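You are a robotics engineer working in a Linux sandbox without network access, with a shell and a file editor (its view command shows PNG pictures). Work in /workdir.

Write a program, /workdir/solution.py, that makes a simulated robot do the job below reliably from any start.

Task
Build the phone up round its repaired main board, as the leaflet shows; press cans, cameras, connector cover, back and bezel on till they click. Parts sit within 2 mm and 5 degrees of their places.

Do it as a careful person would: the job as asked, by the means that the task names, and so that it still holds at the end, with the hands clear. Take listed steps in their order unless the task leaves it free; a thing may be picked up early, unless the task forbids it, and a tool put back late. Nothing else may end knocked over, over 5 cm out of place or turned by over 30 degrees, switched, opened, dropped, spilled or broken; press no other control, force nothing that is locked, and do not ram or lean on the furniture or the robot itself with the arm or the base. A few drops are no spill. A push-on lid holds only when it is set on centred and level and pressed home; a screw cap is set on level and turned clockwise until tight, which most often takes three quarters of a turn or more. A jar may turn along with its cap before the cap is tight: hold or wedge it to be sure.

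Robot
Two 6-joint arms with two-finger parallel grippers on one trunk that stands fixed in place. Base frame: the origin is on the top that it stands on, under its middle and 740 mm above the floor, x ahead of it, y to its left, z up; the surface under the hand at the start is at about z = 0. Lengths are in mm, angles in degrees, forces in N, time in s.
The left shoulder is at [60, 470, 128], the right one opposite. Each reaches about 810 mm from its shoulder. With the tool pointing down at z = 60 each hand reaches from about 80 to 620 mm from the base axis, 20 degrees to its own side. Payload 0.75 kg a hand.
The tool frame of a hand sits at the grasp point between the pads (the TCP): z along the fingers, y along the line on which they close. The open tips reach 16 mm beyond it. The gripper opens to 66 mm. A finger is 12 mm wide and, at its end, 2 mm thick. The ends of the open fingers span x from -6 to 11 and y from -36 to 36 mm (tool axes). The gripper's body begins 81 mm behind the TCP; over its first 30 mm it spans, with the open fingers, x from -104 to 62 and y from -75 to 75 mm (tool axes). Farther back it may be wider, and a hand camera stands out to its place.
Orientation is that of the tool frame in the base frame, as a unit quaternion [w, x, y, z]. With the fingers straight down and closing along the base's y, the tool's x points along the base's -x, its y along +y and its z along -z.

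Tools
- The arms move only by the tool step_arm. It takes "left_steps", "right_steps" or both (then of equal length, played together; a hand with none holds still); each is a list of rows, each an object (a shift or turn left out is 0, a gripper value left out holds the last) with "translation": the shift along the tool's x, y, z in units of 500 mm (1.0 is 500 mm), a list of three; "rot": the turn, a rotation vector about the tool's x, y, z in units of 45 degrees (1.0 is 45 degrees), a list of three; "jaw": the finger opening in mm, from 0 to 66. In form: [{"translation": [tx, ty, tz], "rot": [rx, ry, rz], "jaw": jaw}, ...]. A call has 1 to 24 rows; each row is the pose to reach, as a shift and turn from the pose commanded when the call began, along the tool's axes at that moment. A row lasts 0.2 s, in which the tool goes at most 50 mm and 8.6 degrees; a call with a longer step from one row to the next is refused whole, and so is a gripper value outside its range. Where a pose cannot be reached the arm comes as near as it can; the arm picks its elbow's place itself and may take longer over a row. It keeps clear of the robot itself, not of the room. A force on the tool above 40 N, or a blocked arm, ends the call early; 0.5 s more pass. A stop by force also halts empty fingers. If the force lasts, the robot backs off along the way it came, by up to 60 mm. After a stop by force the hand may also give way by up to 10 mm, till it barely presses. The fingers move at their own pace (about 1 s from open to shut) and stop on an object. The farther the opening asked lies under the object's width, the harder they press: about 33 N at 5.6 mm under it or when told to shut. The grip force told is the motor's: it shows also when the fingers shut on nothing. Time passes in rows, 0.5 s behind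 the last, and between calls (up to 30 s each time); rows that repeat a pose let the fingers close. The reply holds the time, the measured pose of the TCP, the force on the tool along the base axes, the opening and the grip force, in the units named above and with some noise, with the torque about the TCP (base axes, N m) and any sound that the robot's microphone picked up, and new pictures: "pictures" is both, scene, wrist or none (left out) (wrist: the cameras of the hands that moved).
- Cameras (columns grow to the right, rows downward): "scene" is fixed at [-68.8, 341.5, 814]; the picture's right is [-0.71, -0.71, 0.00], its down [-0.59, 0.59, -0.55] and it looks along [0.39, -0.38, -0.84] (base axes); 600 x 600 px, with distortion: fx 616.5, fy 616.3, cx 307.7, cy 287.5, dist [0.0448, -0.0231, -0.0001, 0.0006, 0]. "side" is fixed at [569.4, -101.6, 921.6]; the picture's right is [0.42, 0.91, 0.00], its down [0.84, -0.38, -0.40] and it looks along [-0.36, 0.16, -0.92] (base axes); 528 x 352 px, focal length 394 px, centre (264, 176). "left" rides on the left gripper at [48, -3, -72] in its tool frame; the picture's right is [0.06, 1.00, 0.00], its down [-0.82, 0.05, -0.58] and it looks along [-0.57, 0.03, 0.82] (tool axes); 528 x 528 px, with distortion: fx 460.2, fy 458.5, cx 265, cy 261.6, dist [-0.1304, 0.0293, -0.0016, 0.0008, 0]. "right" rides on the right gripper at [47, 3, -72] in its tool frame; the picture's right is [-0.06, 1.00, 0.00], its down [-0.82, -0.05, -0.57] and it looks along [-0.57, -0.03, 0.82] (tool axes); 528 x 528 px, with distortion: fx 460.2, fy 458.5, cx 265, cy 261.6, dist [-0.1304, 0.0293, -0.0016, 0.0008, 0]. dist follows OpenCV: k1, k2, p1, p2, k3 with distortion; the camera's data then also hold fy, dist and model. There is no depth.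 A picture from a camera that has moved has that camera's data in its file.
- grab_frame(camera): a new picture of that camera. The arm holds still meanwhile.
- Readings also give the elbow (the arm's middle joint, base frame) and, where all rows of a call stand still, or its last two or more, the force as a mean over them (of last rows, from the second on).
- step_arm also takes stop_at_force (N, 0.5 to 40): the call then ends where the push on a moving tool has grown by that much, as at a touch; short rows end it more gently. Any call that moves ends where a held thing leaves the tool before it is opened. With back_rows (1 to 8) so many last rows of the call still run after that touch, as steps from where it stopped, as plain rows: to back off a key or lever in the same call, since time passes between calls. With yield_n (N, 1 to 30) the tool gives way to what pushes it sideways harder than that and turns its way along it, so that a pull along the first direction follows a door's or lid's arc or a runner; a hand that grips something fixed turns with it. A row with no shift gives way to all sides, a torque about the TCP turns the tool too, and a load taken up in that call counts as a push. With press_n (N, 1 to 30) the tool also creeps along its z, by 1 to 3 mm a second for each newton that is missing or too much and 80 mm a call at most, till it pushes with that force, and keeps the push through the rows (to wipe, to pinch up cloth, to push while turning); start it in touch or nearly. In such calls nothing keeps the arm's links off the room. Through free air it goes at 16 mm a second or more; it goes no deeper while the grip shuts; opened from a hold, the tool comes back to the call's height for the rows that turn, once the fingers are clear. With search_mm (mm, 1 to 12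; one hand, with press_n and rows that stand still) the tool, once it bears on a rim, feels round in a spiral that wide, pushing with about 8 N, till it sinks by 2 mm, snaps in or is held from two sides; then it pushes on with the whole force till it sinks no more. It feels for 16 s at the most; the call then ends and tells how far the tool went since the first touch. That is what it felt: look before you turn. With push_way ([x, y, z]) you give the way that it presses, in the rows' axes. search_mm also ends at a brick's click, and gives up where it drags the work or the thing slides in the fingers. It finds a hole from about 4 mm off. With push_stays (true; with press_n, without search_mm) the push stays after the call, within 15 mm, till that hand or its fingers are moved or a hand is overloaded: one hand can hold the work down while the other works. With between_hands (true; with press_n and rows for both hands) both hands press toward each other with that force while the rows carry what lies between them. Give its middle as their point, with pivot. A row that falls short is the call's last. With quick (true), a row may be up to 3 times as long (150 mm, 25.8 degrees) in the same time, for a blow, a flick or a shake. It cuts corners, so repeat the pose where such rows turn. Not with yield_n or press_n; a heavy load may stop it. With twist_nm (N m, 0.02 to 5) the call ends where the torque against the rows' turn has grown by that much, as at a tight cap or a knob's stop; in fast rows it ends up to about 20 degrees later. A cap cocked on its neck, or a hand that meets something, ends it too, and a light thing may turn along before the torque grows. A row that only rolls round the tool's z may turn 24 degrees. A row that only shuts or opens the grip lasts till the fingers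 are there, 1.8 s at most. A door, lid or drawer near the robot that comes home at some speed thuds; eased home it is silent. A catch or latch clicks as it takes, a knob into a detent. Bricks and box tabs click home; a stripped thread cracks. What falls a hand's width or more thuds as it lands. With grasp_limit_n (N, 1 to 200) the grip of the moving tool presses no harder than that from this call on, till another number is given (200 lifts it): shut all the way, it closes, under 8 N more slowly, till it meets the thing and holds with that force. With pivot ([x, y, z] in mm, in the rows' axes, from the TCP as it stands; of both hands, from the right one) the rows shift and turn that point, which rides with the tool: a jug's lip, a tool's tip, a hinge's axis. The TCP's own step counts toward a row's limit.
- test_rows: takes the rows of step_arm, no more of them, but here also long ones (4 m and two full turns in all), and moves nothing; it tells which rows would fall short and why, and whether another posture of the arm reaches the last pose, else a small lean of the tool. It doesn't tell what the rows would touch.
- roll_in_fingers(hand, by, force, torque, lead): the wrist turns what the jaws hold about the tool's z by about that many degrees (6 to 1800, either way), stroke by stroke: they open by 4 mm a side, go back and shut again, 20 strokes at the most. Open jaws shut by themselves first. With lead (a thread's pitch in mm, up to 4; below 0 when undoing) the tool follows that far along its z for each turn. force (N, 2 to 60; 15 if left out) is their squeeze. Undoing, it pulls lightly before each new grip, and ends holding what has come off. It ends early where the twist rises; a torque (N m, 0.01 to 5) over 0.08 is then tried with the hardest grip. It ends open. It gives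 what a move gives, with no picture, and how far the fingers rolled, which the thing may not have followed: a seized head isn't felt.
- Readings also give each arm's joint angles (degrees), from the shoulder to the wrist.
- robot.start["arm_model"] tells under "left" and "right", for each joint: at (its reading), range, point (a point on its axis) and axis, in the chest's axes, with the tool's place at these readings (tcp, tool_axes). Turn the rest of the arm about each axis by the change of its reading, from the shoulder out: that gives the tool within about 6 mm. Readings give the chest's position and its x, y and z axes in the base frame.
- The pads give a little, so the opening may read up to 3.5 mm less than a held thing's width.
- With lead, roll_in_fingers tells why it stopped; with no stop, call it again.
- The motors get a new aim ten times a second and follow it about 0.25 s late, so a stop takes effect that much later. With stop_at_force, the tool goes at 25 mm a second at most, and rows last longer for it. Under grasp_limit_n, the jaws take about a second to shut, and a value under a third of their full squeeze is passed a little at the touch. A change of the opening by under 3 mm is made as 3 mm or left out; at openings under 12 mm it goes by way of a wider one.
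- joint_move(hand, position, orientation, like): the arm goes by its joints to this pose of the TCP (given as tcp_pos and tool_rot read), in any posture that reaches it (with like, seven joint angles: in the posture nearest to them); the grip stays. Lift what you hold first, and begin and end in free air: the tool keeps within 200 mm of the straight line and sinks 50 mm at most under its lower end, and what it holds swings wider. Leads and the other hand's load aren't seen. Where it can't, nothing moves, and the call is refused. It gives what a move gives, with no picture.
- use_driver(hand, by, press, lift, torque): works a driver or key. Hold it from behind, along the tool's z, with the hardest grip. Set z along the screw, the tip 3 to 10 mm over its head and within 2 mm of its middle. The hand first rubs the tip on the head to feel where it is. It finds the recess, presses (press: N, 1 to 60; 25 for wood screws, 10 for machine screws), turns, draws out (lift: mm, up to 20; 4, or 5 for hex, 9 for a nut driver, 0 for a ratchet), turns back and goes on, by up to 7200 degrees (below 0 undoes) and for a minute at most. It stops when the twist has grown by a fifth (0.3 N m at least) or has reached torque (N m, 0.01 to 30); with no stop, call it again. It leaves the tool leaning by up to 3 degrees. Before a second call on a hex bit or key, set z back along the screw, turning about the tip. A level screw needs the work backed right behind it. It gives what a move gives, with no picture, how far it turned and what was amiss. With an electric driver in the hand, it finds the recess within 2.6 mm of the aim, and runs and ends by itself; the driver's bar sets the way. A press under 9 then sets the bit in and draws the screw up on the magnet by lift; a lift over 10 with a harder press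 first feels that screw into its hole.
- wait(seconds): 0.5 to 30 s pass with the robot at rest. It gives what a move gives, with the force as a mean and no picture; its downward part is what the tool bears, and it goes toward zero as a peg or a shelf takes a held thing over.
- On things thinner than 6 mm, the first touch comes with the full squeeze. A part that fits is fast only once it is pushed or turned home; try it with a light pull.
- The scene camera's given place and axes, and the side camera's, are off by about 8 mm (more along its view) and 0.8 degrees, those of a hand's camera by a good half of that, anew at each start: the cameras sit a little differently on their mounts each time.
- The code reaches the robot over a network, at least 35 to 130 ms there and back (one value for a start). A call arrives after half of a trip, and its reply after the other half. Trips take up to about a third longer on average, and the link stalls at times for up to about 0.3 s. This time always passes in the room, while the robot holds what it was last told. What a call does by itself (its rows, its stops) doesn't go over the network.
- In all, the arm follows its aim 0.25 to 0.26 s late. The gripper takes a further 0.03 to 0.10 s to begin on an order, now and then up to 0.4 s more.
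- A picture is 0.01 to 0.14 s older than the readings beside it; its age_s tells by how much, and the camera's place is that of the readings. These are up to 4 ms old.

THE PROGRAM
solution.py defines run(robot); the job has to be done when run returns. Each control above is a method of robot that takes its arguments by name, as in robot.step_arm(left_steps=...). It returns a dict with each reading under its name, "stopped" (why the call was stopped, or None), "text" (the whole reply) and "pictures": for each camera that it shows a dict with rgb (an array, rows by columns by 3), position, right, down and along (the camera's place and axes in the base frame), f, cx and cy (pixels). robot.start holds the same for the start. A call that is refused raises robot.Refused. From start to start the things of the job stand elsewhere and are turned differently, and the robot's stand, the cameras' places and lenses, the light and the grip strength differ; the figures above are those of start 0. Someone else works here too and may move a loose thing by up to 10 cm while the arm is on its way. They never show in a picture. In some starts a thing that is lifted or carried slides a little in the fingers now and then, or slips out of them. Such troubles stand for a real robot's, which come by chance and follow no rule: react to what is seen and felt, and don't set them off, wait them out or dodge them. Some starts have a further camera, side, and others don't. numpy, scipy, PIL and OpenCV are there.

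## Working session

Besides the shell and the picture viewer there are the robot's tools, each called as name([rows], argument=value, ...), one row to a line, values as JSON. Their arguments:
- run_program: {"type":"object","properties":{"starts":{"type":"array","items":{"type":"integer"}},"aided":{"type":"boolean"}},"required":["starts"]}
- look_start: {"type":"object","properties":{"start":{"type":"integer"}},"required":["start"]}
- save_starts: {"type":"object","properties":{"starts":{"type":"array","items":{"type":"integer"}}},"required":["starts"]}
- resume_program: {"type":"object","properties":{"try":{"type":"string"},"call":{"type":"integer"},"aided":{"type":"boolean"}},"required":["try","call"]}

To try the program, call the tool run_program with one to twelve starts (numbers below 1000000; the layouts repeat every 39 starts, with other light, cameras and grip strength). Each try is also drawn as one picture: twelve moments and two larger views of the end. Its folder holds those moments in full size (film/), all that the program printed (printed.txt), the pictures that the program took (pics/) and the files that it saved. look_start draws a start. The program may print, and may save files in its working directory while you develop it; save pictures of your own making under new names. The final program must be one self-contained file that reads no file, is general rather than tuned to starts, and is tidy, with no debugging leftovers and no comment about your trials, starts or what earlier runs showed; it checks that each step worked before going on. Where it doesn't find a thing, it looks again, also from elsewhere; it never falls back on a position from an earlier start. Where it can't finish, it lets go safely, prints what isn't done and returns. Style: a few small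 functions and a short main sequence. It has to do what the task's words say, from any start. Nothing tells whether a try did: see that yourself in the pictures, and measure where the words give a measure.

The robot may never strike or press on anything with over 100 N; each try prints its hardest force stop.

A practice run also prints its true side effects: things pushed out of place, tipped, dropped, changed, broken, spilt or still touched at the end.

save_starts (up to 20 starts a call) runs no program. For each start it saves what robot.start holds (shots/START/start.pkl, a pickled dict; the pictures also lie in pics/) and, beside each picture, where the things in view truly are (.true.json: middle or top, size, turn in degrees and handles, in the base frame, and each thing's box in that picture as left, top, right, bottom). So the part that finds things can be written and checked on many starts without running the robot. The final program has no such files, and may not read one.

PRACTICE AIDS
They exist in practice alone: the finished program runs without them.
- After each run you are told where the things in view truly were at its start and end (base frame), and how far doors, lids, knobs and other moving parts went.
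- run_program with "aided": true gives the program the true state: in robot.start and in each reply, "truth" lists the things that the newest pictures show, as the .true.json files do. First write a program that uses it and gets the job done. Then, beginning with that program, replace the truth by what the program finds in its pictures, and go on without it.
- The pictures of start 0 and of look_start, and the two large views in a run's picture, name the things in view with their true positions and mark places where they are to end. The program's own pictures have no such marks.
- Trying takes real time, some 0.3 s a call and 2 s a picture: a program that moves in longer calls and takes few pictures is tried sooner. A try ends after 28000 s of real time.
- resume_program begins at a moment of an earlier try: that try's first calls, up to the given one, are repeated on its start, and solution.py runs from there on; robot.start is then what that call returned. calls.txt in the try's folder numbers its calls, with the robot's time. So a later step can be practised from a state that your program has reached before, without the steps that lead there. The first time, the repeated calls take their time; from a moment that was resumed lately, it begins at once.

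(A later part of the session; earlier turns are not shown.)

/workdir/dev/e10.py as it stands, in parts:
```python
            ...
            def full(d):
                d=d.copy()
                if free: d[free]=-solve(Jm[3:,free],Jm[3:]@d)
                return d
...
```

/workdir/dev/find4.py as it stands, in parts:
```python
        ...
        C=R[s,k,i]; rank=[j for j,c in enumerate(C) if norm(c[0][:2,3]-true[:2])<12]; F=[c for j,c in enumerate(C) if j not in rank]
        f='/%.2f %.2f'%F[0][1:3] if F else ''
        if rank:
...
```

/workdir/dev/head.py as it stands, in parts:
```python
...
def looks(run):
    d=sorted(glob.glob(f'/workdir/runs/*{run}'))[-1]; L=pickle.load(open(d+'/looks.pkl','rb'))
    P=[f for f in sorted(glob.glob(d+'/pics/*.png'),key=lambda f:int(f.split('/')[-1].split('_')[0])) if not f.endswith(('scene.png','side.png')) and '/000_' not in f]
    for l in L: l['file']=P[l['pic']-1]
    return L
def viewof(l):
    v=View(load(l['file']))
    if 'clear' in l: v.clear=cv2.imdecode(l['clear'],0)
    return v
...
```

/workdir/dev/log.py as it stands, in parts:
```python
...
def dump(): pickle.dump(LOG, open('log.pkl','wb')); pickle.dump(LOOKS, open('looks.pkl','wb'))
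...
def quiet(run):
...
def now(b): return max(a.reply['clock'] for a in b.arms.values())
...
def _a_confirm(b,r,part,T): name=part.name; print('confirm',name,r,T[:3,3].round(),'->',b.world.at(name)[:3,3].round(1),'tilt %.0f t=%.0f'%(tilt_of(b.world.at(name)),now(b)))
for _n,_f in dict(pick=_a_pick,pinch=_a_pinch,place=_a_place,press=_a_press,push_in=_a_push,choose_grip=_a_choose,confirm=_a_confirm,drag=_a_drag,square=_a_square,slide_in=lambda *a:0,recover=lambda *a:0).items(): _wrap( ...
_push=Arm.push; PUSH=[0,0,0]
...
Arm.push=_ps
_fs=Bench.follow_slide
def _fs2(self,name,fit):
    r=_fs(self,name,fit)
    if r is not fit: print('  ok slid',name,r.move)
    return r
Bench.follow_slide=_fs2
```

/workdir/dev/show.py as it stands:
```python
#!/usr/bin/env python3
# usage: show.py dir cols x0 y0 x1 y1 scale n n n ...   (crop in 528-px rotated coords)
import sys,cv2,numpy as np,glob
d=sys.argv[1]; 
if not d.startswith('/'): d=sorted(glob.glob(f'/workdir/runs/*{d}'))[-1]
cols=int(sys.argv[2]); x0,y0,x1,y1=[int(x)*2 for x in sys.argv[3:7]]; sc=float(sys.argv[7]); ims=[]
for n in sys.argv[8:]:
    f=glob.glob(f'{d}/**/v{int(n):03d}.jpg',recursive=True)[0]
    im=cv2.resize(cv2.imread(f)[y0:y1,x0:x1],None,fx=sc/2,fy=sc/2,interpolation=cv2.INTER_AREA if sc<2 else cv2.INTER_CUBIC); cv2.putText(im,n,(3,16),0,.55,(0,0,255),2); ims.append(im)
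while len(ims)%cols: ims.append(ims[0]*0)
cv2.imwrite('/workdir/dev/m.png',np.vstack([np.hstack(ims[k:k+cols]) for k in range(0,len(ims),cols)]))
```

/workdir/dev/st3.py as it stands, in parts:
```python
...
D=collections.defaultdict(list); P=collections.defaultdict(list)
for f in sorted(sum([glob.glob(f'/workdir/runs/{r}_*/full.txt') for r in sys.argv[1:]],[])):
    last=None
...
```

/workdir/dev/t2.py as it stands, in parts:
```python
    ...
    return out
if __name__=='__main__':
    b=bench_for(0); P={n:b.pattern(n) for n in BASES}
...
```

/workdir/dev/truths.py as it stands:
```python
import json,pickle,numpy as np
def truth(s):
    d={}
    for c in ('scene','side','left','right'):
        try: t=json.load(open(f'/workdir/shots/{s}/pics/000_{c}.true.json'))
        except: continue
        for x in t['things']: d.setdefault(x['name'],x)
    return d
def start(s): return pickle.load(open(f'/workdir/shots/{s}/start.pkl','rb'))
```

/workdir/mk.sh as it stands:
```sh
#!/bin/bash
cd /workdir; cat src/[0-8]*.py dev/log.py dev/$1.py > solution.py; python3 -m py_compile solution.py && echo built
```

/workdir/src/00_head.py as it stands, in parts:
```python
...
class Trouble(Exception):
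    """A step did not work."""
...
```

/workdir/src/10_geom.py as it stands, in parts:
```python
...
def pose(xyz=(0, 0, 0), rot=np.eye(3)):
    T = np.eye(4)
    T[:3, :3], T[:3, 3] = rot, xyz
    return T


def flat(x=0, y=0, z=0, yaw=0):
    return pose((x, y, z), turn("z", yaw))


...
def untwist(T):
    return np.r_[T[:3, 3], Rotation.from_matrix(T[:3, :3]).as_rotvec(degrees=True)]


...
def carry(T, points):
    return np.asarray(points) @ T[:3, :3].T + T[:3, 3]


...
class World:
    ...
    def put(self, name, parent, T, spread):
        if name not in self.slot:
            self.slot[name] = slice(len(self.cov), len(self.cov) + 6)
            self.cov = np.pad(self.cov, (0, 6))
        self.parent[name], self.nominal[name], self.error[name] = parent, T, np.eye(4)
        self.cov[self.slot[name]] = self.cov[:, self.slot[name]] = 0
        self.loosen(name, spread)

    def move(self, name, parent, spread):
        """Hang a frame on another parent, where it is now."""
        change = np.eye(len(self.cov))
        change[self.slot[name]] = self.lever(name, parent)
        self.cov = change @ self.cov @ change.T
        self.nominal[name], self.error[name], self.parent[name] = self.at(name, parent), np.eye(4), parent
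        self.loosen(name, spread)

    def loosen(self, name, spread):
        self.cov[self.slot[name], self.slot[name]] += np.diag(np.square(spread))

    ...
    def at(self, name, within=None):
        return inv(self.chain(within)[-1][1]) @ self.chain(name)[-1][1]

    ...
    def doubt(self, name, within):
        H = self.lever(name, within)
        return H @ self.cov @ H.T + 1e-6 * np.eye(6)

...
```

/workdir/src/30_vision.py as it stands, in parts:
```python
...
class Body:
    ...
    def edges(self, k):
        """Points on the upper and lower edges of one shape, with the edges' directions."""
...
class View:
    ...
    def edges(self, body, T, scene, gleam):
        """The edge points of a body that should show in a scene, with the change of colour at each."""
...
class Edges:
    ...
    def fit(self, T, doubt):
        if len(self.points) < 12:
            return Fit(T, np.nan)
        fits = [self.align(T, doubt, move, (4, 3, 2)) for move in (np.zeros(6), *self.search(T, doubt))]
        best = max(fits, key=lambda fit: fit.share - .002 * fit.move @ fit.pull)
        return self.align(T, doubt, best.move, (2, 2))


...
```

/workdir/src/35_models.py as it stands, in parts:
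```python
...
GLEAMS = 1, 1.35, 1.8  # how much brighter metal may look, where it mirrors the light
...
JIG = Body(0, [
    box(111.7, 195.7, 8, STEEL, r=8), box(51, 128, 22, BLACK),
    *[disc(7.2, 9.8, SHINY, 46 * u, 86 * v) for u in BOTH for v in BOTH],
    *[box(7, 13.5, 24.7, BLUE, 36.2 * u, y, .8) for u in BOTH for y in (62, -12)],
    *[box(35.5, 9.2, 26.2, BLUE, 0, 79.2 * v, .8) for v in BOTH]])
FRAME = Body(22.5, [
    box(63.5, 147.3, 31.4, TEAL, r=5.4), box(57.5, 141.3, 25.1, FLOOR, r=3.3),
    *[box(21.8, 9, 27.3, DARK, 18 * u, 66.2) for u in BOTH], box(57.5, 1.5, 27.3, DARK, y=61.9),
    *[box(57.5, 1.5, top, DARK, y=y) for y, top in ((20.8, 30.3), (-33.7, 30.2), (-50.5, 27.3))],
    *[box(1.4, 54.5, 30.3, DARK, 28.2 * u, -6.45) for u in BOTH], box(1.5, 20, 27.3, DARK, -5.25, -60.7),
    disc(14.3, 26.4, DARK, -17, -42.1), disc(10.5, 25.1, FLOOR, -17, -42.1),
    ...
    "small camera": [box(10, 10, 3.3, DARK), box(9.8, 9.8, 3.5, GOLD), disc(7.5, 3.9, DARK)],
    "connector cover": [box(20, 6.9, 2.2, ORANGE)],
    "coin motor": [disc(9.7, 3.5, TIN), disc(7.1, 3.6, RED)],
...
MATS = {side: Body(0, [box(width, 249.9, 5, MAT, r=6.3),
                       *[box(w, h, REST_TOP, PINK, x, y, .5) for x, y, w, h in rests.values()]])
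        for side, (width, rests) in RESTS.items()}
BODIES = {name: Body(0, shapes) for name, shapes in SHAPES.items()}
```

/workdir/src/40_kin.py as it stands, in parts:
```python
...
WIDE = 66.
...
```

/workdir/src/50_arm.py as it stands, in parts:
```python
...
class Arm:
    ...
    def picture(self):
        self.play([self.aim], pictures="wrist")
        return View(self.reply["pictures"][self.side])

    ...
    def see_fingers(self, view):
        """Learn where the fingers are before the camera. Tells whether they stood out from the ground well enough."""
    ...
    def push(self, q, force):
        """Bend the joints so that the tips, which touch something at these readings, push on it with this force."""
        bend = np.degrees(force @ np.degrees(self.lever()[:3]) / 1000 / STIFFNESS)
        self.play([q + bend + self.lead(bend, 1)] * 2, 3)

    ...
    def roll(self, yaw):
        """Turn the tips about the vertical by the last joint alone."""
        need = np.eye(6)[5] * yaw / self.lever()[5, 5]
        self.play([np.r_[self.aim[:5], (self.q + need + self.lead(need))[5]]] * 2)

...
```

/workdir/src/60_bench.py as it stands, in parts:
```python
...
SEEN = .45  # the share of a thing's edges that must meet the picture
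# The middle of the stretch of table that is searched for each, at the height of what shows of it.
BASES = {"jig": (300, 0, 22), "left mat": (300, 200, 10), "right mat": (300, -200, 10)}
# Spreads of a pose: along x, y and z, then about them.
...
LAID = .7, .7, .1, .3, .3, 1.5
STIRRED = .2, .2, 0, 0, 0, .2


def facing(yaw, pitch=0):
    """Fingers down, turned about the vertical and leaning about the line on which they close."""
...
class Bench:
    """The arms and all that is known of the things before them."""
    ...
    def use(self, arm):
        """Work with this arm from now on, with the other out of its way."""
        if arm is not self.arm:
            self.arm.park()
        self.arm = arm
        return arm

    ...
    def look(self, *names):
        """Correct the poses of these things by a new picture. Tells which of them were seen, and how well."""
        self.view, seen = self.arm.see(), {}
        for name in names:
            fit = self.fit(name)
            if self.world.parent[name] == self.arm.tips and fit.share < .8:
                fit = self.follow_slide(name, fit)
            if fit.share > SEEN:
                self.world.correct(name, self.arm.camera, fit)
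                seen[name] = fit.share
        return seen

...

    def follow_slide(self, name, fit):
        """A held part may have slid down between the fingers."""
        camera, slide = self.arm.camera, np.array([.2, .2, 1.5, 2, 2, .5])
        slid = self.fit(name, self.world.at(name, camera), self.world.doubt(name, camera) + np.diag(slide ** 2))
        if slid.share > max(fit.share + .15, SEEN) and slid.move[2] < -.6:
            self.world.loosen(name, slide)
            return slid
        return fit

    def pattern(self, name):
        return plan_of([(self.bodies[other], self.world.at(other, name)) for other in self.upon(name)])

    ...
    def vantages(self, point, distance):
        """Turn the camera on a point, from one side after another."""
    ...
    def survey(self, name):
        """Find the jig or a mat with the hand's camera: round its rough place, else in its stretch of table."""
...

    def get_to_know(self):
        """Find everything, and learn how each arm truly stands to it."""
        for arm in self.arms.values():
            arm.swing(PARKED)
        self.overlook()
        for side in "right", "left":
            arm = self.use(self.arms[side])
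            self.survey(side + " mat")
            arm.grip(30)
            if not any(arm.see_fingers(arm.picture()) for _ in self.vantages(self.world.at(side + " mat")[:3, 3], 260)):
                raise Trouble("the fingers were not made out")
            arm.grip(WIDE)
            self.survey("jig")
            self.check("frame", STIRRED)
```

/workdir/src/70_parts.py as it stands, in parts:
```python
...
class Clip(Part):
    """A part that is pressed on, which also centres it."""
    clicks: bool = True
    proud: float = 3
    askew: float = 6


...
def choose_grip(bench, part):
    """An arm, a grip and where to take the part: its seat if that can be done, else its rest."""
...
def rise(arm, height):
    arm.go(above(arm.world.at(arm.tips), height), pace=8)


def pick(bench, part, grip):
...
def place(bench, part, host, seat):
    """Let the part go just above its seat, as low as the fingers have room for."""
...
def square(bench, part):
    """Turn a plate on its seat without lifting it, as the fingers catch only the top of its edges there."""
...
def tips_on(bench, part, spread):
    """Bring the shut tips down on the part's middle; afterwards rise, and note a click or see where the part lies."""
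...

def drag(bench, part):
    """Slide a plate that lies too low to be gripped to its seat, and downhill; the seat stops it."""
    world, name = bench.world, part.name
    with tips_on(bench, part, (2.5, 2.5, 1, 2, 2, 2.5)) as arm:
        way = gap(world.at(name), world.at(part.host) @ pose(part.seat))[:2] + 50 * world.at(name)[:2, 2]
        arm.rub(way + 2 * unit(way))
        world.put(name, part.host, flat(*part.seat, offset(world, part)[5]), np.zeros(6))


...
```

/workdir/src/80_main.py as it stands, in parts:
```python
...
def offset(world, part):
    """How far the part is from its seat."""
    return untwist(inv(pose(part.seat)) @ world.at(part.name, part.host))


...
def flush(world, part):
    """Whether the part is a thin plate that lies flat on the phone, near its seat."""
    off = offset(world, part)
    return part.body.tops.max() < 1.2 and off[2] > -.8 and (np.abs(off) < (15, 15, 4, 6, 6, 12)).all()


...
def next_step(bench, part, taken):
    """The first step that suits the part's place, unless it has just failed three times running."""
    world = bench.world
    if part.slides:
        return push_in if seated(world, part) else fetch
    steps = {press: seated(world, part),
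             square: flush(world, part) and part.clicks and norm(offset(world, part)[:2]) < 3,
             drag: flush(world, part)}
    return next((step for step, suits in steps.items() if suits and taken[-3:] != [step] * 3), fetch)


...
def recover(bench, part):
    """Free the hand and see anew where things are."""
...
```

```bash
cd /workdir/dev && cat > t77.py <<'E'
from head import *
L=[l for l in looks('048_start69') if l['no']==77 and l['name']=='connector cover']
l=L[0]; V=viewof(l)
B={'jig':JIG,'frame':FRAME,'left mat':MATS['left'],'right mat':MATS['right'],**BODIES}
sc=[(B[n],T) for n,T in l['scene'].items()]
for g in GLEAMS:
    e=V.edges(BODIES['connector cover'],l['scene']['connector cover'],sc,g); f=e.fit(l['scene']['connector cover'],l['doubt']); print(g,len(e.points),f.share,f.move,np.unique(e.points[:,1:].round(1),axis=0))
E
python3 t77.py; cd ..; grep -h 'ok slid' runs/0{38,39,48}_*/full.txt | cut -c1-100; grep -c 'ok slid' runs/0{38,39,48}_*/full.txt | grep -v ':0'
```

```text
1 26 0.7144392714493718 [-0.    0.01 -0.   -0.07 -0.01  0.01] [[-3.4  0. ]]
1.35 26 0.7144286057430397 [-0.    0.01 -0.   -0.07 -0.01  0.01] [[-3.4  0. ]]
1.8 26 0.7144914235622895 [-0.    0.01 -0.   -0.07 -0.01  0.01] [[-3.4  0. ]]
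  ok slid small can [-0.04 -0.   -2.03  0.04  0.51 -0.  ]
  ok slid charging board [-0.03  0.05 -1.46 -0.27 -0.93 -0.08]
  ok slid charging board [-0.12 -0.01 -1.62  0.23 -1.87 -0.09]
  ok slid bezel [-0.07  0.01 -0.81 -0.13  5.9   0.01]
  ok slid connector cover [-0.   -0.03 -2.16  0.11  0.05  0.  ]
  ok slid main board [-0.04  0.03 -1.05 -0.33  2.49  0.07]
  ok slid SIM carrier [-0.03  0.04 -2.32  0.24 -2.66 -0.28]
  ok slid SIM carrier [ 0.05  0.05 -1.45  0.15 -7.74  0.11]
  ok slid SIM carrier [ 0.01  0.1  -0.65 -0.38 -2.84 -0.15]
  ok slid main board [-0.04 -0.02 -1.35  0.07  3.76 -0.01]
  ok slid battery [-0.06  0.04 -4.39  0.25  1.3   0.02]
  ok slid earpiece [ 0.   -0.02 -2.11 -0.57 -0.12  0.02]
  ok slid large camera [-0.05 -0.   -1.46  0.09  0.34  0.01]
  ok slid bezel [-0.02 -0.11 -2.15 -0.18  0.25  0.06]
  ok slid main board [-0.    0.01 -1.57 -0.11  2.61 -0.07]
  ok slid large camera [-0.06 -0.01 -2.06  0.22 -0.13 -0.05]
  ok slid connector cover [ 0.   -0.07 -2.5   0.28  0.29 -0.03]
  ok slid small can [-0.03  0.02 -1.65 -0.03  0.23 -0.  ]
  ok slid earpiece [ 0.01 -0.06 -2.    0.32 -0.1   0.03]
  ok slid small can [-0.01 -0.   -0.83  0.25  0.54 -0.02]
  ok slid connector cover [-0.   -0.04 -1.65  0.82 -0.18  0.02]
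  ok slid small can [-0.06  0.08 -2.85 -0.7   1.08  0.06]
  ok slid connector cover [ 0.   -0.07 -2.86  0.32  0.03 -0.  ]
runs/038_start0/full.txt:2
runs/038_start12/full.txt:2
runs/038_start14/full.txt:1
runs/038_start31/full.txt:4
runs/038_start4/full.txt:2
runs/038_start5/full.txt:1
runs/039_start45/full.txt:1
runs/039_start46/full.txt:1
runs/039_start49/full.txt:3
runs/039_start57/full.txt:1
runs/048_start59/full.txt:1
runs/048_start62/full.txt:2
runs/048_start65/full.txt:1
runs/048_start69/full.txt:1
```

```bash
cd /workdir && python3 dev/show.py 048_start72 3 100 140 430 430 1.7 38 41 42 43 44 33; cd dev; cat > st4.py <<'E'
from head import *
import re,collections
D=collections.defaultdict(list)
for f in sorted(sum([glob.glob(f'/workdir/runs/{r}_*/full.txt') for r in sys.argv[1:]],[])):
    step=part=None
    for l in open(f):
        m=re.match(r'== (\w+) t=\d+ (.*) (left|right)',l)
        if m: step,part=m[1],m[2]; continue
        m=re.match(r'  v(\d+) (.*?)\s+n\s*(\d+) share (\S+)',l)
        if m and step and step not in('confirm','recover'):
            if m[2]==part or (m[2]=='frame' and part=='SIM carrier'): D[part,step,m[2]].append((float(m[4]),f.split('/')[-2][2:]+':'+m[1]))
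for k,v in D.items():
    v=sorted(x for x in v if x[0]==x[0]); print('%-40s'%' '.join(k),len(v),'med %.2f'%v[len(v)//2][0],' '.join('%.2f(%s)'%(a,b.replace('_start','/')) for a,b in v[:4]))
E
python3 st4.py 038 039 048
```

```text
main board pick main board               99 med 0.79 0.59(8/3:013) 0.61(9/56:013) 0.62(8/3:012) 0.62(8/63:015)
main board pinch main board              95 med 0.77 0.59(8/3:014) 0.59(8/3:015) 0.59(8/3:015) 0.59(8/65:014)
main board place main board              279 med 0.78 0.44(9/49:017) 0.46(8/4:016) 0.49(8/31:016) 0.61(8/65:017)
large can pick large can                 99 med 0.87 0.76(8/12:021) 0.78(8/12:022) 0.78(9/54:025) 0.79(8/12:023)
large can pinch large can                71 med 0.89 0.06(8/19:026) 0.10(8/19:025) 0.77(8/3:025) 0.78(8/3:025)
large can place large can                167 med 0.92 0.76(8/9:026) 0.76(8/9:026) 0.80(8/69:029) 0.81(8/12:026)
large can press large can                66 med 0.90 0.79(9/47:032) 0.83(9/47:031) 0.84(9/57:032) 0.85(8/3:032)
small can pick small can                 99 med 0.80 0.64(9/54:035) 0.65(8/31:033) 0.66(9/45:033) 0.67(8/12:033)
small can pinch small can                72 med 0.91 0.06(8/62:039) 0.08(9/50:037) 0.11(9/50:036) 0.42(9/45:036)
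small can place small can                189 med 0.92 0.00(9/50:040) 0.01(9/50:039) 0.01(9/50:041) 0.03(8/65:041)
small can press small can                66 med 0.89 0.82(9/46:044) 0.82(9/47:044) 0.84(8/60:044) 0.84(8/9:043)
large camera pick large camera           99 med 0.86 0.70(8/22:046) 0.72(8/69:046) 0.75(8/12:046) 0.76(8/22:045)
large camera pinch large camera          68 med 0.91 0.28(9/46:048) 0.44(8/22:048) 0.52(9/46:049) 0.76(8/22:049)
large camera place large camera          204 med 0.82 0.13(9/49:052) 0.19(9/45:050) 0.55(9/40:053) 0.57(9/49:054)
large camera press large camera          66 med 0.72 0.53(8/60:056) 0.54(8/59:056) 0.56(8/0:056) 0.57(8/60:055)
small camera pick small camera           99 med 0.88 0.80(8/62:061) 0.82(8/3:057) 0.83(8/3:059) 0.83(8/62:060)
small camera pinch small camera          75 med 0.82 0.72(9/50:061) 0.73(8/14:061) 0.73(9/50:061) 0.74(8/65:062)
small camera place small camera          293 med 0.69 0.56(9/50:064) 0.56(9/50:065) 0.58(9/50:064) 0.58(9/50:065)
small camera press small camera          66 med 0.77 0.63(9/41:068) 0.64(8/5:068) 0.65(8/72:068) 0.66(8/0:067)
connector cover pick connector cover     99 med 0.91 0.67(8/0:071) 0.71(8/14:071) 0.73(8/9:071) 0.74(9/52:071)
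connector cover pinch connector cover    66 med 0.87 0.26(8/60:072) 0.38(8/67:072) 0.51(9/52:072) 0.55(8/14:072)
connector cover place connector cover    187 med 0.91 0.14(8/62:076) 0.38(9/49:078) 0.42(8/14:074) 0.43(8/69:078)
connector cover press connector cover    69 med 0.79 0.54(8/60:080) 0.55(8/60:079) 0.60(8/62:082) 0.61(8/14:080)
coin motor pick coin motor               96 med 0.95 0.79(8/12:081) 0.79(8/9:082) 0.80(8/9:081) 0.84(8/12:082)
coin motor pinch coin motor              66 med 0.93 0.19(8/14:084) 0.24(8/19:086) 0.30(8/14:085) 0.84(8/63:087)
coin motor place coin motor              238 med 0.78 0.17(8/19:088) 0.20(8/19:087) 0.22(8/19:089) 0.22(8/19:090)
earpiece pick earpiece                   96 med 0.83 0.71(9/47:091) 0.74(9/47:092) 0.75(9/47:093) 0.77(8/3:091)
earpiece pinch earpiece                  67 med 0.89 0.77(8/68:094) 0.77(9/47:094) 0.80(8/68:095) 0.81(8/64:103)
earpiece place earpiece                  166 med 0.96 0.07(8/5:096) 0.11(8/59:096) 0.65(9/46:096) 0.66(9/46:096)
charging board pick charging board       96 med 0.81 0.72(8/12:102) 0.72(8/12:103) 0.72(8/62:103) 0.73(8/3:103)
charging board pinch charging board      92 med 0.76 0.66(8/65:106) 0.68(8/65:107) 0.69(8/12:104) 0.69(8/3:104)
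charging board place charging board      288 med 0.62 0.19(8/12:108) 0.38(8/0:108) 0.42(9/55:117) 0.44(8/12:110)
loudspeaker pick loudspeaker             96 med 0.95 0.91(8/0:113) 0.91(8/22:111) 0.92(8/65:113) 0.93(8/0:115)
loudspeaker pinch loudspeaker            67 med 0.95 0.47(8/31:115) 0.49(8/31:114) 0.92(8/22:114) 0.92(8/22:115)
loudspeaker place loudspeaker            206 med 0.80 0.44(8/31:119) 0.45(8/31:118) 0.46(8/31:117) 0.49(8/31:116)
battery pick battery                     96 med 0.95 0.86(9/46:121) 0.91(8/3:123) 0.91(9/46:122) 0.92(8/3:122)
battery pinch battery                    64 med 0.95 0.83(9/57:124) 0.85(8/3:124) 0.88(9/57:125) 0.90(8/4:125)
battery place battery                    212 med 0.87 0.02(8/4:126) 0.65(9/46:128) 0.67(9/46:129) 0.67(9/50:128)
coil plate pick coil plate               102 med 0.90 0.82(8/14:145) 0.83(8/14:146) 0.84(8/68:133) 0.86(8/59:132)
coil plate pinch coil plate              68 med 0.90 0.82(8/14:147) 0.82(8/14:148) 0.85(8/68:134) 0.86(8/59:135)
coil plate place coil plate              176 med 0.84 0.74(8/5:138) 0.75(8/14:151) 0.75(8/4:138) 0.75(8/5:138)
SIM carrier pick SIM carrier             105 med 0.87 0.49(8/59:143) 0.52(8/59:142) 0.57(8/59:141) 0.64(8/31:159)
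SIM carrier pinch SIM carrier            84 med 0.85 0.23(8/31:145) 0.46(8/59:144) 0.47(8/31:173) 0.59(8/59:145)
SIM carrier slide_in frame               366 med 0.62 0.41(9/57:155) 0.43(8/65:150) 0.46(8/72:151) 0.47(8/5:154)
SIM carrier slide_in SIM carrier         406 med 0.90 0.67(8/31:183) 0.70(8/31:174) 0.70(9/52:153) 0.70(9/54:170)
SIM carrier push_in frame                198 med 0.63 0.45(8/31:187) 0.50(8/5:159) 0.50(8/72:159) 0.52(8/72:161)
SIM carrier push_in SIM carrier          64 med 0.86 0.72(8/0:159) 0.72(9/54:176) 0.74(8/9:161) 0.75(8/14:174)
back pick back                           102 med 0.88 0.70(8/59:163) 0.71(8/59:177) 0.73(8/59:164) 0.74(8/59:176)
back pinch back                          69 med 0.91 0.71(8/59:179) 0.76(8/59:180) 0.79(8/59:180) 0.82(8/59:166)
back place back                          180 med 0.86 0.73(8/59:181) 0.74(8/19:174) 0.74(8/59:184) 0.74(8/72:168)
back press back                          70 med 0.92 0.84(9/50:174) 0.84(9/56:173) 0.85(9/56:174) 0.86(8/0:176)
bezel pick bezel                         97 med 0.91 0.24(8/12:195) 0.82(9/41:177) 0.83(8/63:178) 0.83(8/63:179)
bezel pinch bezel                        71 med 0.90 0.48(8/12:211) 0.55(8/12:210) 0.55(8/12:212) 0.56(8/12:209)
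bezel place bezel                        161 med 0.89 0.15(9/46:182) 0.81(8/63:184) 0.81(8/9:184) 0.82(8/63:182)
bezel press bezel                        64 med 0.83 0.76(8/59:199) 0.77(8/12:218) 0.77(8/22:186) 0.78(8/0:188)
SIM carrier pick frame                   6 med 0.62 0.59(8/31:171) 0.61(8/31:159) 0.62(8/31:157) 0.62(8/31:158)
SIM carrier pinch frame                  3 med 0.64 0.15(8/31:173) 0.64(8/31:160) 0.66(8/31:172)
SIM carrier place SIM carrier            5 med 0.88 0.87(8/65:154) 0.87(8/65:156) 0.88(8/65:155) 0.89(8/65:152)
SIM carrier place frame                  3 med 0.59 0.57(8/65:159) 0.59(8/65:158) 0.59(8/65:160)
```

View /workdir/dev/m.png

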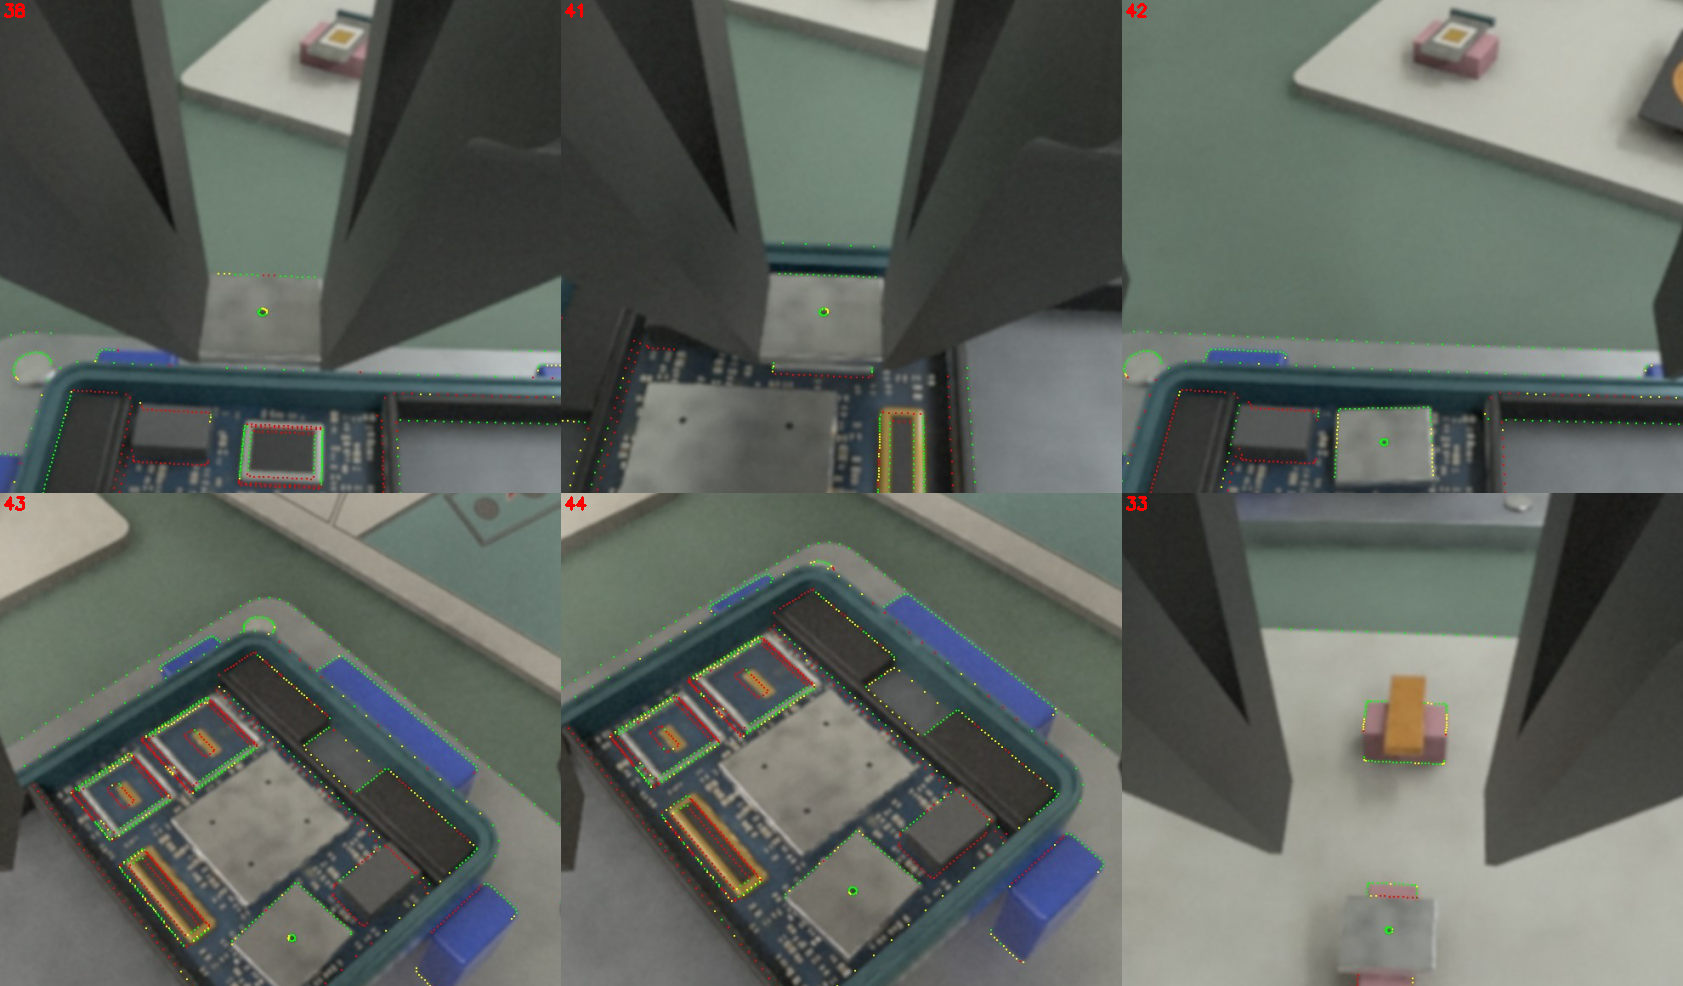

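```bash
cd /workdir/dev && cat > t78.py <<'E'
from head import *
import re
B={'jig':JIG,'frame':FRAME,'left mat':MATS['left'],'right mat':MATS['right'],**BODIES}
def job(run):
    out=[]
    for l in looks(run):
        if l['name'] in('main board','frame') and 'doubt' in l and l['no']>22 and l['no']<(85 if l['name']=='main board' else 165):
            V=viewof(l); n=l['name']; T=l['scene'][n]; sc=[(B[o],P) for o,P in l['scene'].items()]
            if l['doubt'][0,0]>1: continue
            D=l['doubt']+np.diag(np.square([.6,.6,0,0,0,.5]))
            f=max((V.edges(B[n],T,sc,g).fit(T,D) for g in GLEAMS),key=lambda f:np.nan_to_num(f.share))
            if f.move is None: continue
            out.append((run,l['no'],n,l['share'],f.share,untwist(inv(l['pose'])@f.pose)))
    return out
if __name__=='__main__':
    from multiprocessing import Pool
    runs=[d.split('/')[-1] for r in sys.argv[1:] for d in sorted(glob.glob(f'/workdir/runs/{r}*'))]
    R=sum(Pool(2).map(job,runs),[]); pickle.dump(R,open('t78.pkl','wb'))
    for r in R:
        if norm(r[5][:2])>.4 or abs(r[5][5])>.6: print(r[0],r[1],r[2],'%.2f %.2f'%r[3:5],r[5][[0,1,2,5]])
    print(len(R))
E
export OMP_NUM_THREADS=1; time python3 t78.py 048
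```

```text
048_start59 38 main board 0.59 0.81 [ 0.7  -0.03 -0.05 -0.05]
048_start59 39 main board 0.60 0.76 [ 0.5  -0.02 -0.02 -0.02]
048_start59 40 main board 0.59 0.77 [ 0.46 -0.01 -0.01 -0.08]
048_start59 41 main board 0.60 0.76 [ 0.5  -0.06 -0.02 -0.18]
048_start59 99 frame 0.35 0.55 [-0.06  0.7   0.01 -0.05]
048_start60 51 frame 0.53 0.53 [-0.04  1.21  0.08 -0.02]
048_start60 52 frame 0.38 0.45 [-0.25  1.05  0.01 -0.08]
048_start60 52 main board 0.02 0.61 [-0.68  0.81 -0.04 -0.16]
048_start60 53 frame 0.41 0.45 [-0.08  0.95  0.04 -0.01]
048_start62 30 main board 0.31 0.78 [ 0.04 -0.49 -0.01 -0.14]
048_start62 40 main board 0.58 0.80 [ 1.02 -0.03 -0.03 -0.06]
048_start62 41 main board 0.47 0.77 [1.04 0.01 0.01 0.01]
048_start62 42 main board 0.51 0.71 [ 1.11 -0.01  0.01 -0.05]
048_start62 43 main board 0.56 0.73 [-0.4  -0.05  0.02 -0.27]
048_start62 52 frame 0.49 0.62 [ 0.48  0.92 -0.07 -0.05]
048_start62 52 main board 0.59 0.79 [ 1.44 -0.03  0.02 -0.12]
048_start62 54 frame 0.43 0.48 [ 0.07  0.43 -0.01  0.35]
048_start62 54 main board 0.45 0.66 [ 0.8   0.08  0.06 -0.23]
048_start62 56 frame 0.55 0.60 [0.01 0.81 0.01 0.01]
048_start62 149 frame 0.65 0.68 [-0.42  0.06 -0.14  0.09]
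048_start62 152 frame 0.54 0.62 [-0.47  0.17 -0.08  0.09]
048_start63 28 frame 0.62 0.63 [-0.28  1.09  0.23 -0.11]
048_start63 40 main board 0.61 0.83 [ 0.88 -0.03 -0.03  0.04]
048_start63 41 main board 0.47 0.76 [ 0.77 -0.02  0.01 -0.  ]
048_start63 42 main board 0.49 0.68 [ 0.84 -0.01  0.01 -0.01]
048_start63 43 main board 0.51 0.72 [ 0.65 -0.04 -0.   -0.11]
048_start63 44 main board 0.51 0.69 [0.71 0.   0.01 0.02]
048_start63 52 frame 0.60 0.61 [ 0.03  1.02 -0.03  0.02]
048_start63 54 frame 0.52 0.57 [-0.02  1.01 -0.01 -0.06]
048_start63 55 frame 0.55 0.56 [-0.03  0.89 -0.01 -0.07]
048_start63 56 frame 0.58 0.60 [-0.    0.99 -0.01 -0.02]
048_start63 100 frame 0.45 0.44 [-0.15 -1.32 -0.01 -0.09]
048_start63 157 frame 0.51 0.59 [-0.4   0.03 -0.06 -0.15]
048_start64 28 frame 0.53 0.61 [-0.4  -0.15 -0.   -0.42]
048_start64 28 main board 0.27 0.74 [-0.49  0.28  0.02 -0.51]
048_start64 50 main board 0.49 0.79 [ 0.72 -0.13 -0.03 -0.15]
048_start64 51 main board 0.43 0.73 [ 0.73 -0.15  0.02 -0.32]
048_start64 52 main board 0.42 0.74 [-0.29 -0.31  0.12  0.36]
048_start65 31 frame 0.45 0.53 [ 0.47 -0.    0.01  0.06]
048_start65 42 main board 0.25 0.76 [-0.59 -0.24  0.01 -0.08]
048_start65 43 main board 0.35 0.76 [-0.49 -0.17  0.01 -0.06]
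048_start65 44 main board 0.57 0.69 [-0.58 -0.01 -0.01 -0.04]
048_start65 66 main board 0.42 0.86 [-0.89 -0.13 -0.05 -0.32]
048_start65 67 main board 0.40 0.86 [-0.43 -0.26 -0.02 -0.29]
048_start65 68 main board 0.50 0.76 [-0.66  0.03  0.   -0.47]
048_start65 101 frame 0.42 0.54 [-0.    1.04 -0.    0.06]
048_start65 149 frame 0.52 0.63 [ 0.12 -0.49  0.03 -0.03]
048_start65 150 frame 0.43 0.62 [ 0.14 -0.58  0.04  0.08]
048_start66 38 main board 0.60 0.76 [ 0.42 -0.01 -0.03  0.05]
048_start66 40 frame 0.26 0.67 [-0.7  -0.52  0.09 -0.26]
048_start66 40 main board 0.07 0.76 [-1.01 -0.74  0.01  0.06]
048_start66 41 frame 0.27 0.66 [-0.57 -0.44  0.04 -0.32]
048_start66 41 main board 0.12 0.75 [-0.52 -0.46  0.01  0.33]
048_start66 50 main board 0.12 0.82 [ 0.78 -0.98 -0.01  0.2 ]
048_start66 51 main board 0.13 0.78 [ 0.71 -0.9  -0.03  0.23]
048_start66 52 main board 0.09 0.68 [ 0.76 -0.9   0.    0.16]
048_start66 65 main board 0.60 0.84 [-0.72 -0.04 -0.02 -0.12]
048_start66 66 main board 0.64 0.83 [-0.62  0.01  0.01 -0.04]
048_start66 153 frame 0.49 0.61 [-0.66  0.03  0.01 -0.17]
048_start66 154 frame 0.48 0.62 [-0.79  0.06  0.01 -0.26]
048_start66 155 frame 0.50 0.61 [-0.54  0.02  0.01 -0.18]
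048_start67 29 main board 0.21 0.77 [-0.44 -0.43  0.02 -0.11]
048_start67 41 main board 0.53 0.74 [-0.47 -0.08 -0.   -0.23]
048_start67 50 frame 0.60 0.62 [ 0.04  0.98 -0.05 -0.01]
048_start67 54 frame 0.60 0.62 [ 0.01  0.99 -0.01 -0.  ]
048_start67 65 main board 0.49 0.82 [-0.7   0.05  0.01  0.18]
048_start67 147 frame 0.62 0.65 [-0.44 -0.01 -0.03 -0.08]
048_start67 149 frame 0.65 0.69 [-0.45  0.03 -0.05 -0.04]
048_start67 153 frame 0.60 0.69 [-0.56  0.04  0.02 -0.17]
048_start67 155 frame 0.60 0.68 [-0.55 -0.01 -0.02 -0.09]
048_start67 156 frame 0.63 0.69 [-0.52  0.02  0.01 -0.09]
048_start68 28 frame 0.43 0.51 [-0.45  0.02  0.1  -0.12]
048_start68 38 main board 0.60 0.84 [ 0.71 -0.03 -0.03  0.  ]
048_start68 39 main board 0.49 0.74 [ 0.73 -0.    0.01  0.  ]
048_start68 40 main board 0.46 0.75 [ 0.76 -0.04  0.01 -0.11]
048_start68 41 main board 0.56 0.73 [ 0.54 -0.03 -0.02 -0.1 ]
048_start68 42 main board 0.60 0.69 [0.46 0.03 0.02 0.21]
048_start68 51 frame 0.55 0.61 [ 0.27  1.25 -0.03  0.13]
048_start68 54 frame 0.62 0.63 [0.01 1.08 0.05 0.1 ]
048_start68 90 frame 0.46 0.66 [ 0.07  0.55 -0.   -0.07]
048_start68 96 frame 0.41 0.73 [ 0.01  0.77 -0.01 -0.03]
048_start68 153 frame 0.59 0.66 [-0.4   0.07 -0.03 -0.25]
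048_start68 155 frame 0.59 0.68 [-0.46 -0.03  0.   -0.06]
048_start69 26 frame 0.56 0.63 [-0.08  1.02  0.06 -0.06]
048_start69 42 frame 0.40 0.65 [ 0.03  0.68 -0.02  0.05]
048_start69 50 frame 0.45 0.53 [-0.04  0.63  0.05  0.02]
048_start69 50 main board 0.08 0.80 [ 0.72 -0.87 -0.03  0.08]
048_start69 51 frame 0.44 0.50 [ 0.06  0.81 -0.15 -0.16]
048_start69 51 main board 0.09 0.76 [ 0.92 -0.99  0.03 -0.07]
048_start69 52 frame 0.37 0.50 [-0.31  0.73  0.07  0.06]
048_start69 53 main board 0.43 0.64 [-0.38  0.17  0.05  0.19]
048_start69 54 frame 0.44 0.50 [-0.03  0.62  0.05  0.09]
048_start69 62 main board 0.08 0.79 [ 0.99 -0.88  0.06  0.38]
048_start69 63 main board 0.09 0.78 [ 0.97 -0.72  0.02  0.38]
048_start69 64 main board 0.41 0.74 [ 0.85 -0.04 -0.04  0.26]
048_start69 74 main board 0.51 0.87 [ 0.83 -0.07  0.03  0.12]
048_start69 75 main board 0.59 0.86 [ 0.79 -0.08  0.02  0.17]
048_start69 76 main board 0.42 0.86 [ 0.83 -0.02  0.    0.14]
048_start69 77 main board 0.12 0.88 [ 0.83 -0.41  0.    0.08]
048_start72 29 main board 0.41 0.69 [-0.55 -0.1  -0.09 -0.02]
048_start72 38 main board 0.46 0.72 [ 0.91  0.01  0.03 -0.09]
048_start72 39 main board 0.43 0.73 [ 0.87  0.05  0.04 -0.03]
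048_start72 40 main board 0.44 0.73 [ 0.76  0.04  0.04 -0.13]
048_start72 41 main board 0.41 0.72 [ 0.77  0.04  0.03 -0.08]
048_start72 42 frame 0.48 0.64 [ 0.05  0.48 -0.01  0.1 ]
048_start72 42 main board 0.18 0.69 [ 0.39  1.24 -0.   -0.44]
048_start72 43 main board 0.39 0.84 [ 0.05  1.18 -0.01 -0.25]
048_start72 44 main board 0.37 0.80 [ 0.04  1.16  0.   -0.27]
048_start72 54 frame 0.52 0.58 [-0.05  1.03  0.02 -0.03]
048_start72 62 main board 0.20 0.86 [-0.41 -0.95  0.    0.22]
048_start72 63 main board 0.08 0.79 [-0.81 -0.79  0.01  0.37]
048_start72 152 frame 0.53 0.57 [-0.43  0.03 -0.05  0.04]
048_start72 154 frame 0.54 0.59 [-0.47  0.02 -0.03 -0.03]
1286
real	2m2.402s
user	3m38.492s
sys	0m3.697s
```

```bash
cd /workdir && cat dev/e35.py
```

```text
PARTS=[p for p in PARTS if p.name in ('back',)]
KEY={'battery':'battery','coil plate':'coil','SIM carrier':'sim card','back':'phone back','bezel':'bezel'}
def true(b,name):
    r=b.robot.grab_frame(camera='scene')
    return [(t['centre'],t['yaw'],t['tilt']) for t in r.get('truth',[]) if KEY[name] in t['name']]
def _a_drag2(f,tag):
    def g(b,part):
        o=offset(b.world,part); t=now(b); f(b,part); print(tag,part.name,b.arm.side,o,'->',offset(b.world,part),'t=%.0f-%.0f'%(t,now(b)),true(b,part.name))
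    return g
drag=_a_drag2(drag,'drag'); square=_a_drag2(square,'square')
_install=install; RNG=[0]
def install(b,part):
    g=RNG[0]
    a=g.uniform(0,6.28); r=g.uniform(0,2) if g.uniform()<.75 else g.uniform(2,14); d=flat(r*np.cos(a),r*np.sin(a),0,g.choice([-1,1])*g.uniform(1.1,3)**2)
    arm,grip,_=choose_grip(b,part); b.use(arm); pick(b,part,grip); rise(arm,28)
    try: place(b,part,part.host,pose(part.seat)@d@flat(z=.2))
    except Trouble as e: print(e); recover(b,part)
    print('SET',part.name,untwist(d),offset(b.world,part),true(b,part.name))
    _install(b,part); print('DONE',part.name,'t=%.0f'%now(b),true(b,part.name))
_run=run
def run(robot):
    RNG[0]=np.random.default_rng(int(abs(sum(robot.start['left_tcp_pos']))*10)+int(robot.start['pictures']['scene']['rgb'].sum()))
    _run(robot)
run=quiet(run)
```

```bash
cd /workdir && python3 - <<'E'
def sub(f,a,b):
    s=open(f).read(); assert s.count(a)==1,(f,a,s.count(a)); open(f,'w').write(s.replace(a,b))
f='src/60_bench.py'
sub(f,'''STIRRED = .2, .2, 0, 0, 0, .2
''','''STIRRED = .2, .2, 0, 0, 0, .2
NUDGED = .6, .6, 0, 0, 0, .5
SLID = .2, .2, 1.5, 2, 2, .5
''')
sub(f,'''            if self.world.parent[name] == self.arm.tips and fit.share < .8:
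                fit = self.follow_slide(name, fit)
''','''            if fit.share < .8 and name not in BASES:
                fit = self.follow(name, fit)
''')
s=open(f).read()
a=s.index('    def follow_slide'); b=s.index('    def pattern')
s=s[:a]+'''    def follow(self, name, fit):
        """A better fit, if a held part has slid down between the fingers or a lying one has been nudged."""
        world, camera = self.world, self.arm.camera
        held = world.parent[name] == self.arm.tips
        spread = SLID if held else NUDGED
        moved = self.fit(name, world.at(name, camera), world.doubt(name, camera) + np.diag(np.square(spread)))
        if moved.share > max(fit.share + .13, SEEN) and (moved.move[2] < -.6 or not held):
            world.loosen(name, spread)
            return moved
        return fit

'''+s[b:]
open(f,'w').write(s)
sub(f,'''    def get_to_know(self):''','''    def gauge_fingers(self):
        """Look at the half-shut fingers over one part of the mat after another, till they stand out from it."""
        arm, mat = self.arm, self.world.at(self.arm.side + " mat")
        arm.grip(30)
        for point in carry(mat, [(0, 0, 0), (45, 0, 0), (0, 70, 0)]):
            if any(arm.see_fingers(arm.picture()) for _ in self.vantages(point, 260)):
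                return arm.grip(WIDE)
        raise Trouble("the fingers were not made out")

    def get_to_know(self):''')
sub(f,'''            arm = self.use(self.arms[side])
            self.survey(side + " mat")
            arm.grip(30)
            if not any(arm.see_fingers(arm.picture()) for _ in self.vantages(self.world.at(side + " mat")[:3, 3], 260)):
                raise Trouble("the fingers were not made out")
            arm.grip(WIDE)
''','''            self.use(self.arms[side])
            self.survey(side + " mat")
            self.gauge_fingers()
''')
f='src/70_parts.py'
sub(f,'''    proud: float = 3
    askew: float = 6
''','''    proud: float = 3
''')
sub(f,'''def drag(bench, part):''','''def spin(bench, part):
    """Turn a small part on its seat, by bearing on it with the shut tips."""
    world, name = bench.world, part.name
    with tips_on(bench, part, (1, 1, .7, 1.5, 1.5, 6)) as arm:
        yaw = offset(world, part)[5]
        arm.push(arm.q, np.array([0, 0, -4]))
        arm.roll(-yaw)
        world.put(name, part.host, flat(*part.seat, yaw / 3), np.zeros(6))


def drag(bench, part):''')
f='src/80_main.py'
sub(f,'''             drag: flush(world, part)}''','''             drag: flush(world, part),
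             spin: part.clicks and (np.abs(offset(world, part)) < (3, 3, 3, 8, 8, 30)).all()}''')
f='dev/log.py'
s=open(f).read()
s=s.replace('''_fs=Bench.follow_slide''','_fs=Bench.follow').replace('Bench.follow_slide=_fs2','Bench.follow=_fs2').replace("print('  ok slid',name,r.move)","print('  ok slid' if self.world.parent[name]==self.arm.tips else '  ok nudged',name,r.move,'%.2f->%.2f'%(fit.share,r.share))")
s=s.replace("square=_a_square,","square=_a_square,spin=_a_square,")
open(f,'w').write(s)
E
cat > dev/e36.py <<'E'
PARTS=PARTS[:6]
KEY={'large can':'large shield','small can':'small shield','large camera':'large camera','small camera':'small camera','connector cover':'connector cover'}
def true(b,name):
    r=b.robot.grab_frame(camera='scene')
    return [(t['centre'],t['yaw'],t['tilt']) for t in r.get('truth',[]) if KEY[name] in t['name']]
def _a_drag2(f,tag):
    def g(b,part):
        o=offset(b.world,part); t=now(b); f(b,part); print(tag,part.name,b.arm.side,o[[0,1,2,5]],'->',offset(b.world,part)[[0,1,2,5]],'t=%.0f-%.0f'%(t,now(b)),PUSH)
    return g
spin=_a_drag2(spin,'spin')
_install=install; RNG=[0]
def install(b,part):
    if not part.clicks: return _install(b,part)
    g=RNG[0]
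    d=flat(0,0,0,g.choice([-1,1])*(g.uniform(6,16) if 'cover' in part.name else g.uniform(5,9)))
    try:
        arm,grip,_=choose_grip(b,part); b.use(arm); pick(b,part,grip); rise(arm,28)
        place(b,part,part.host,pose(part.seat)@d@flat(z=.2))
    except Trouble as e: print(e); recover(b,part)
    print('SET',part.name,untwist(d)[5].round(),offset(b.world,part))
    _install(b,part); print('DONE',part.name,'t=%.0f'%now(b))
_run=run
def run(robot):
    RNG[0]=np.random.default_rng(int(abs(sum(robot.start['left_tcp_pos']))*10)+int(robot.start['pictures']['scene']['rgb'].sum()))
    _run(robot)
run=quiet(run)
E
./mk.sh e36
```

```text
built
```

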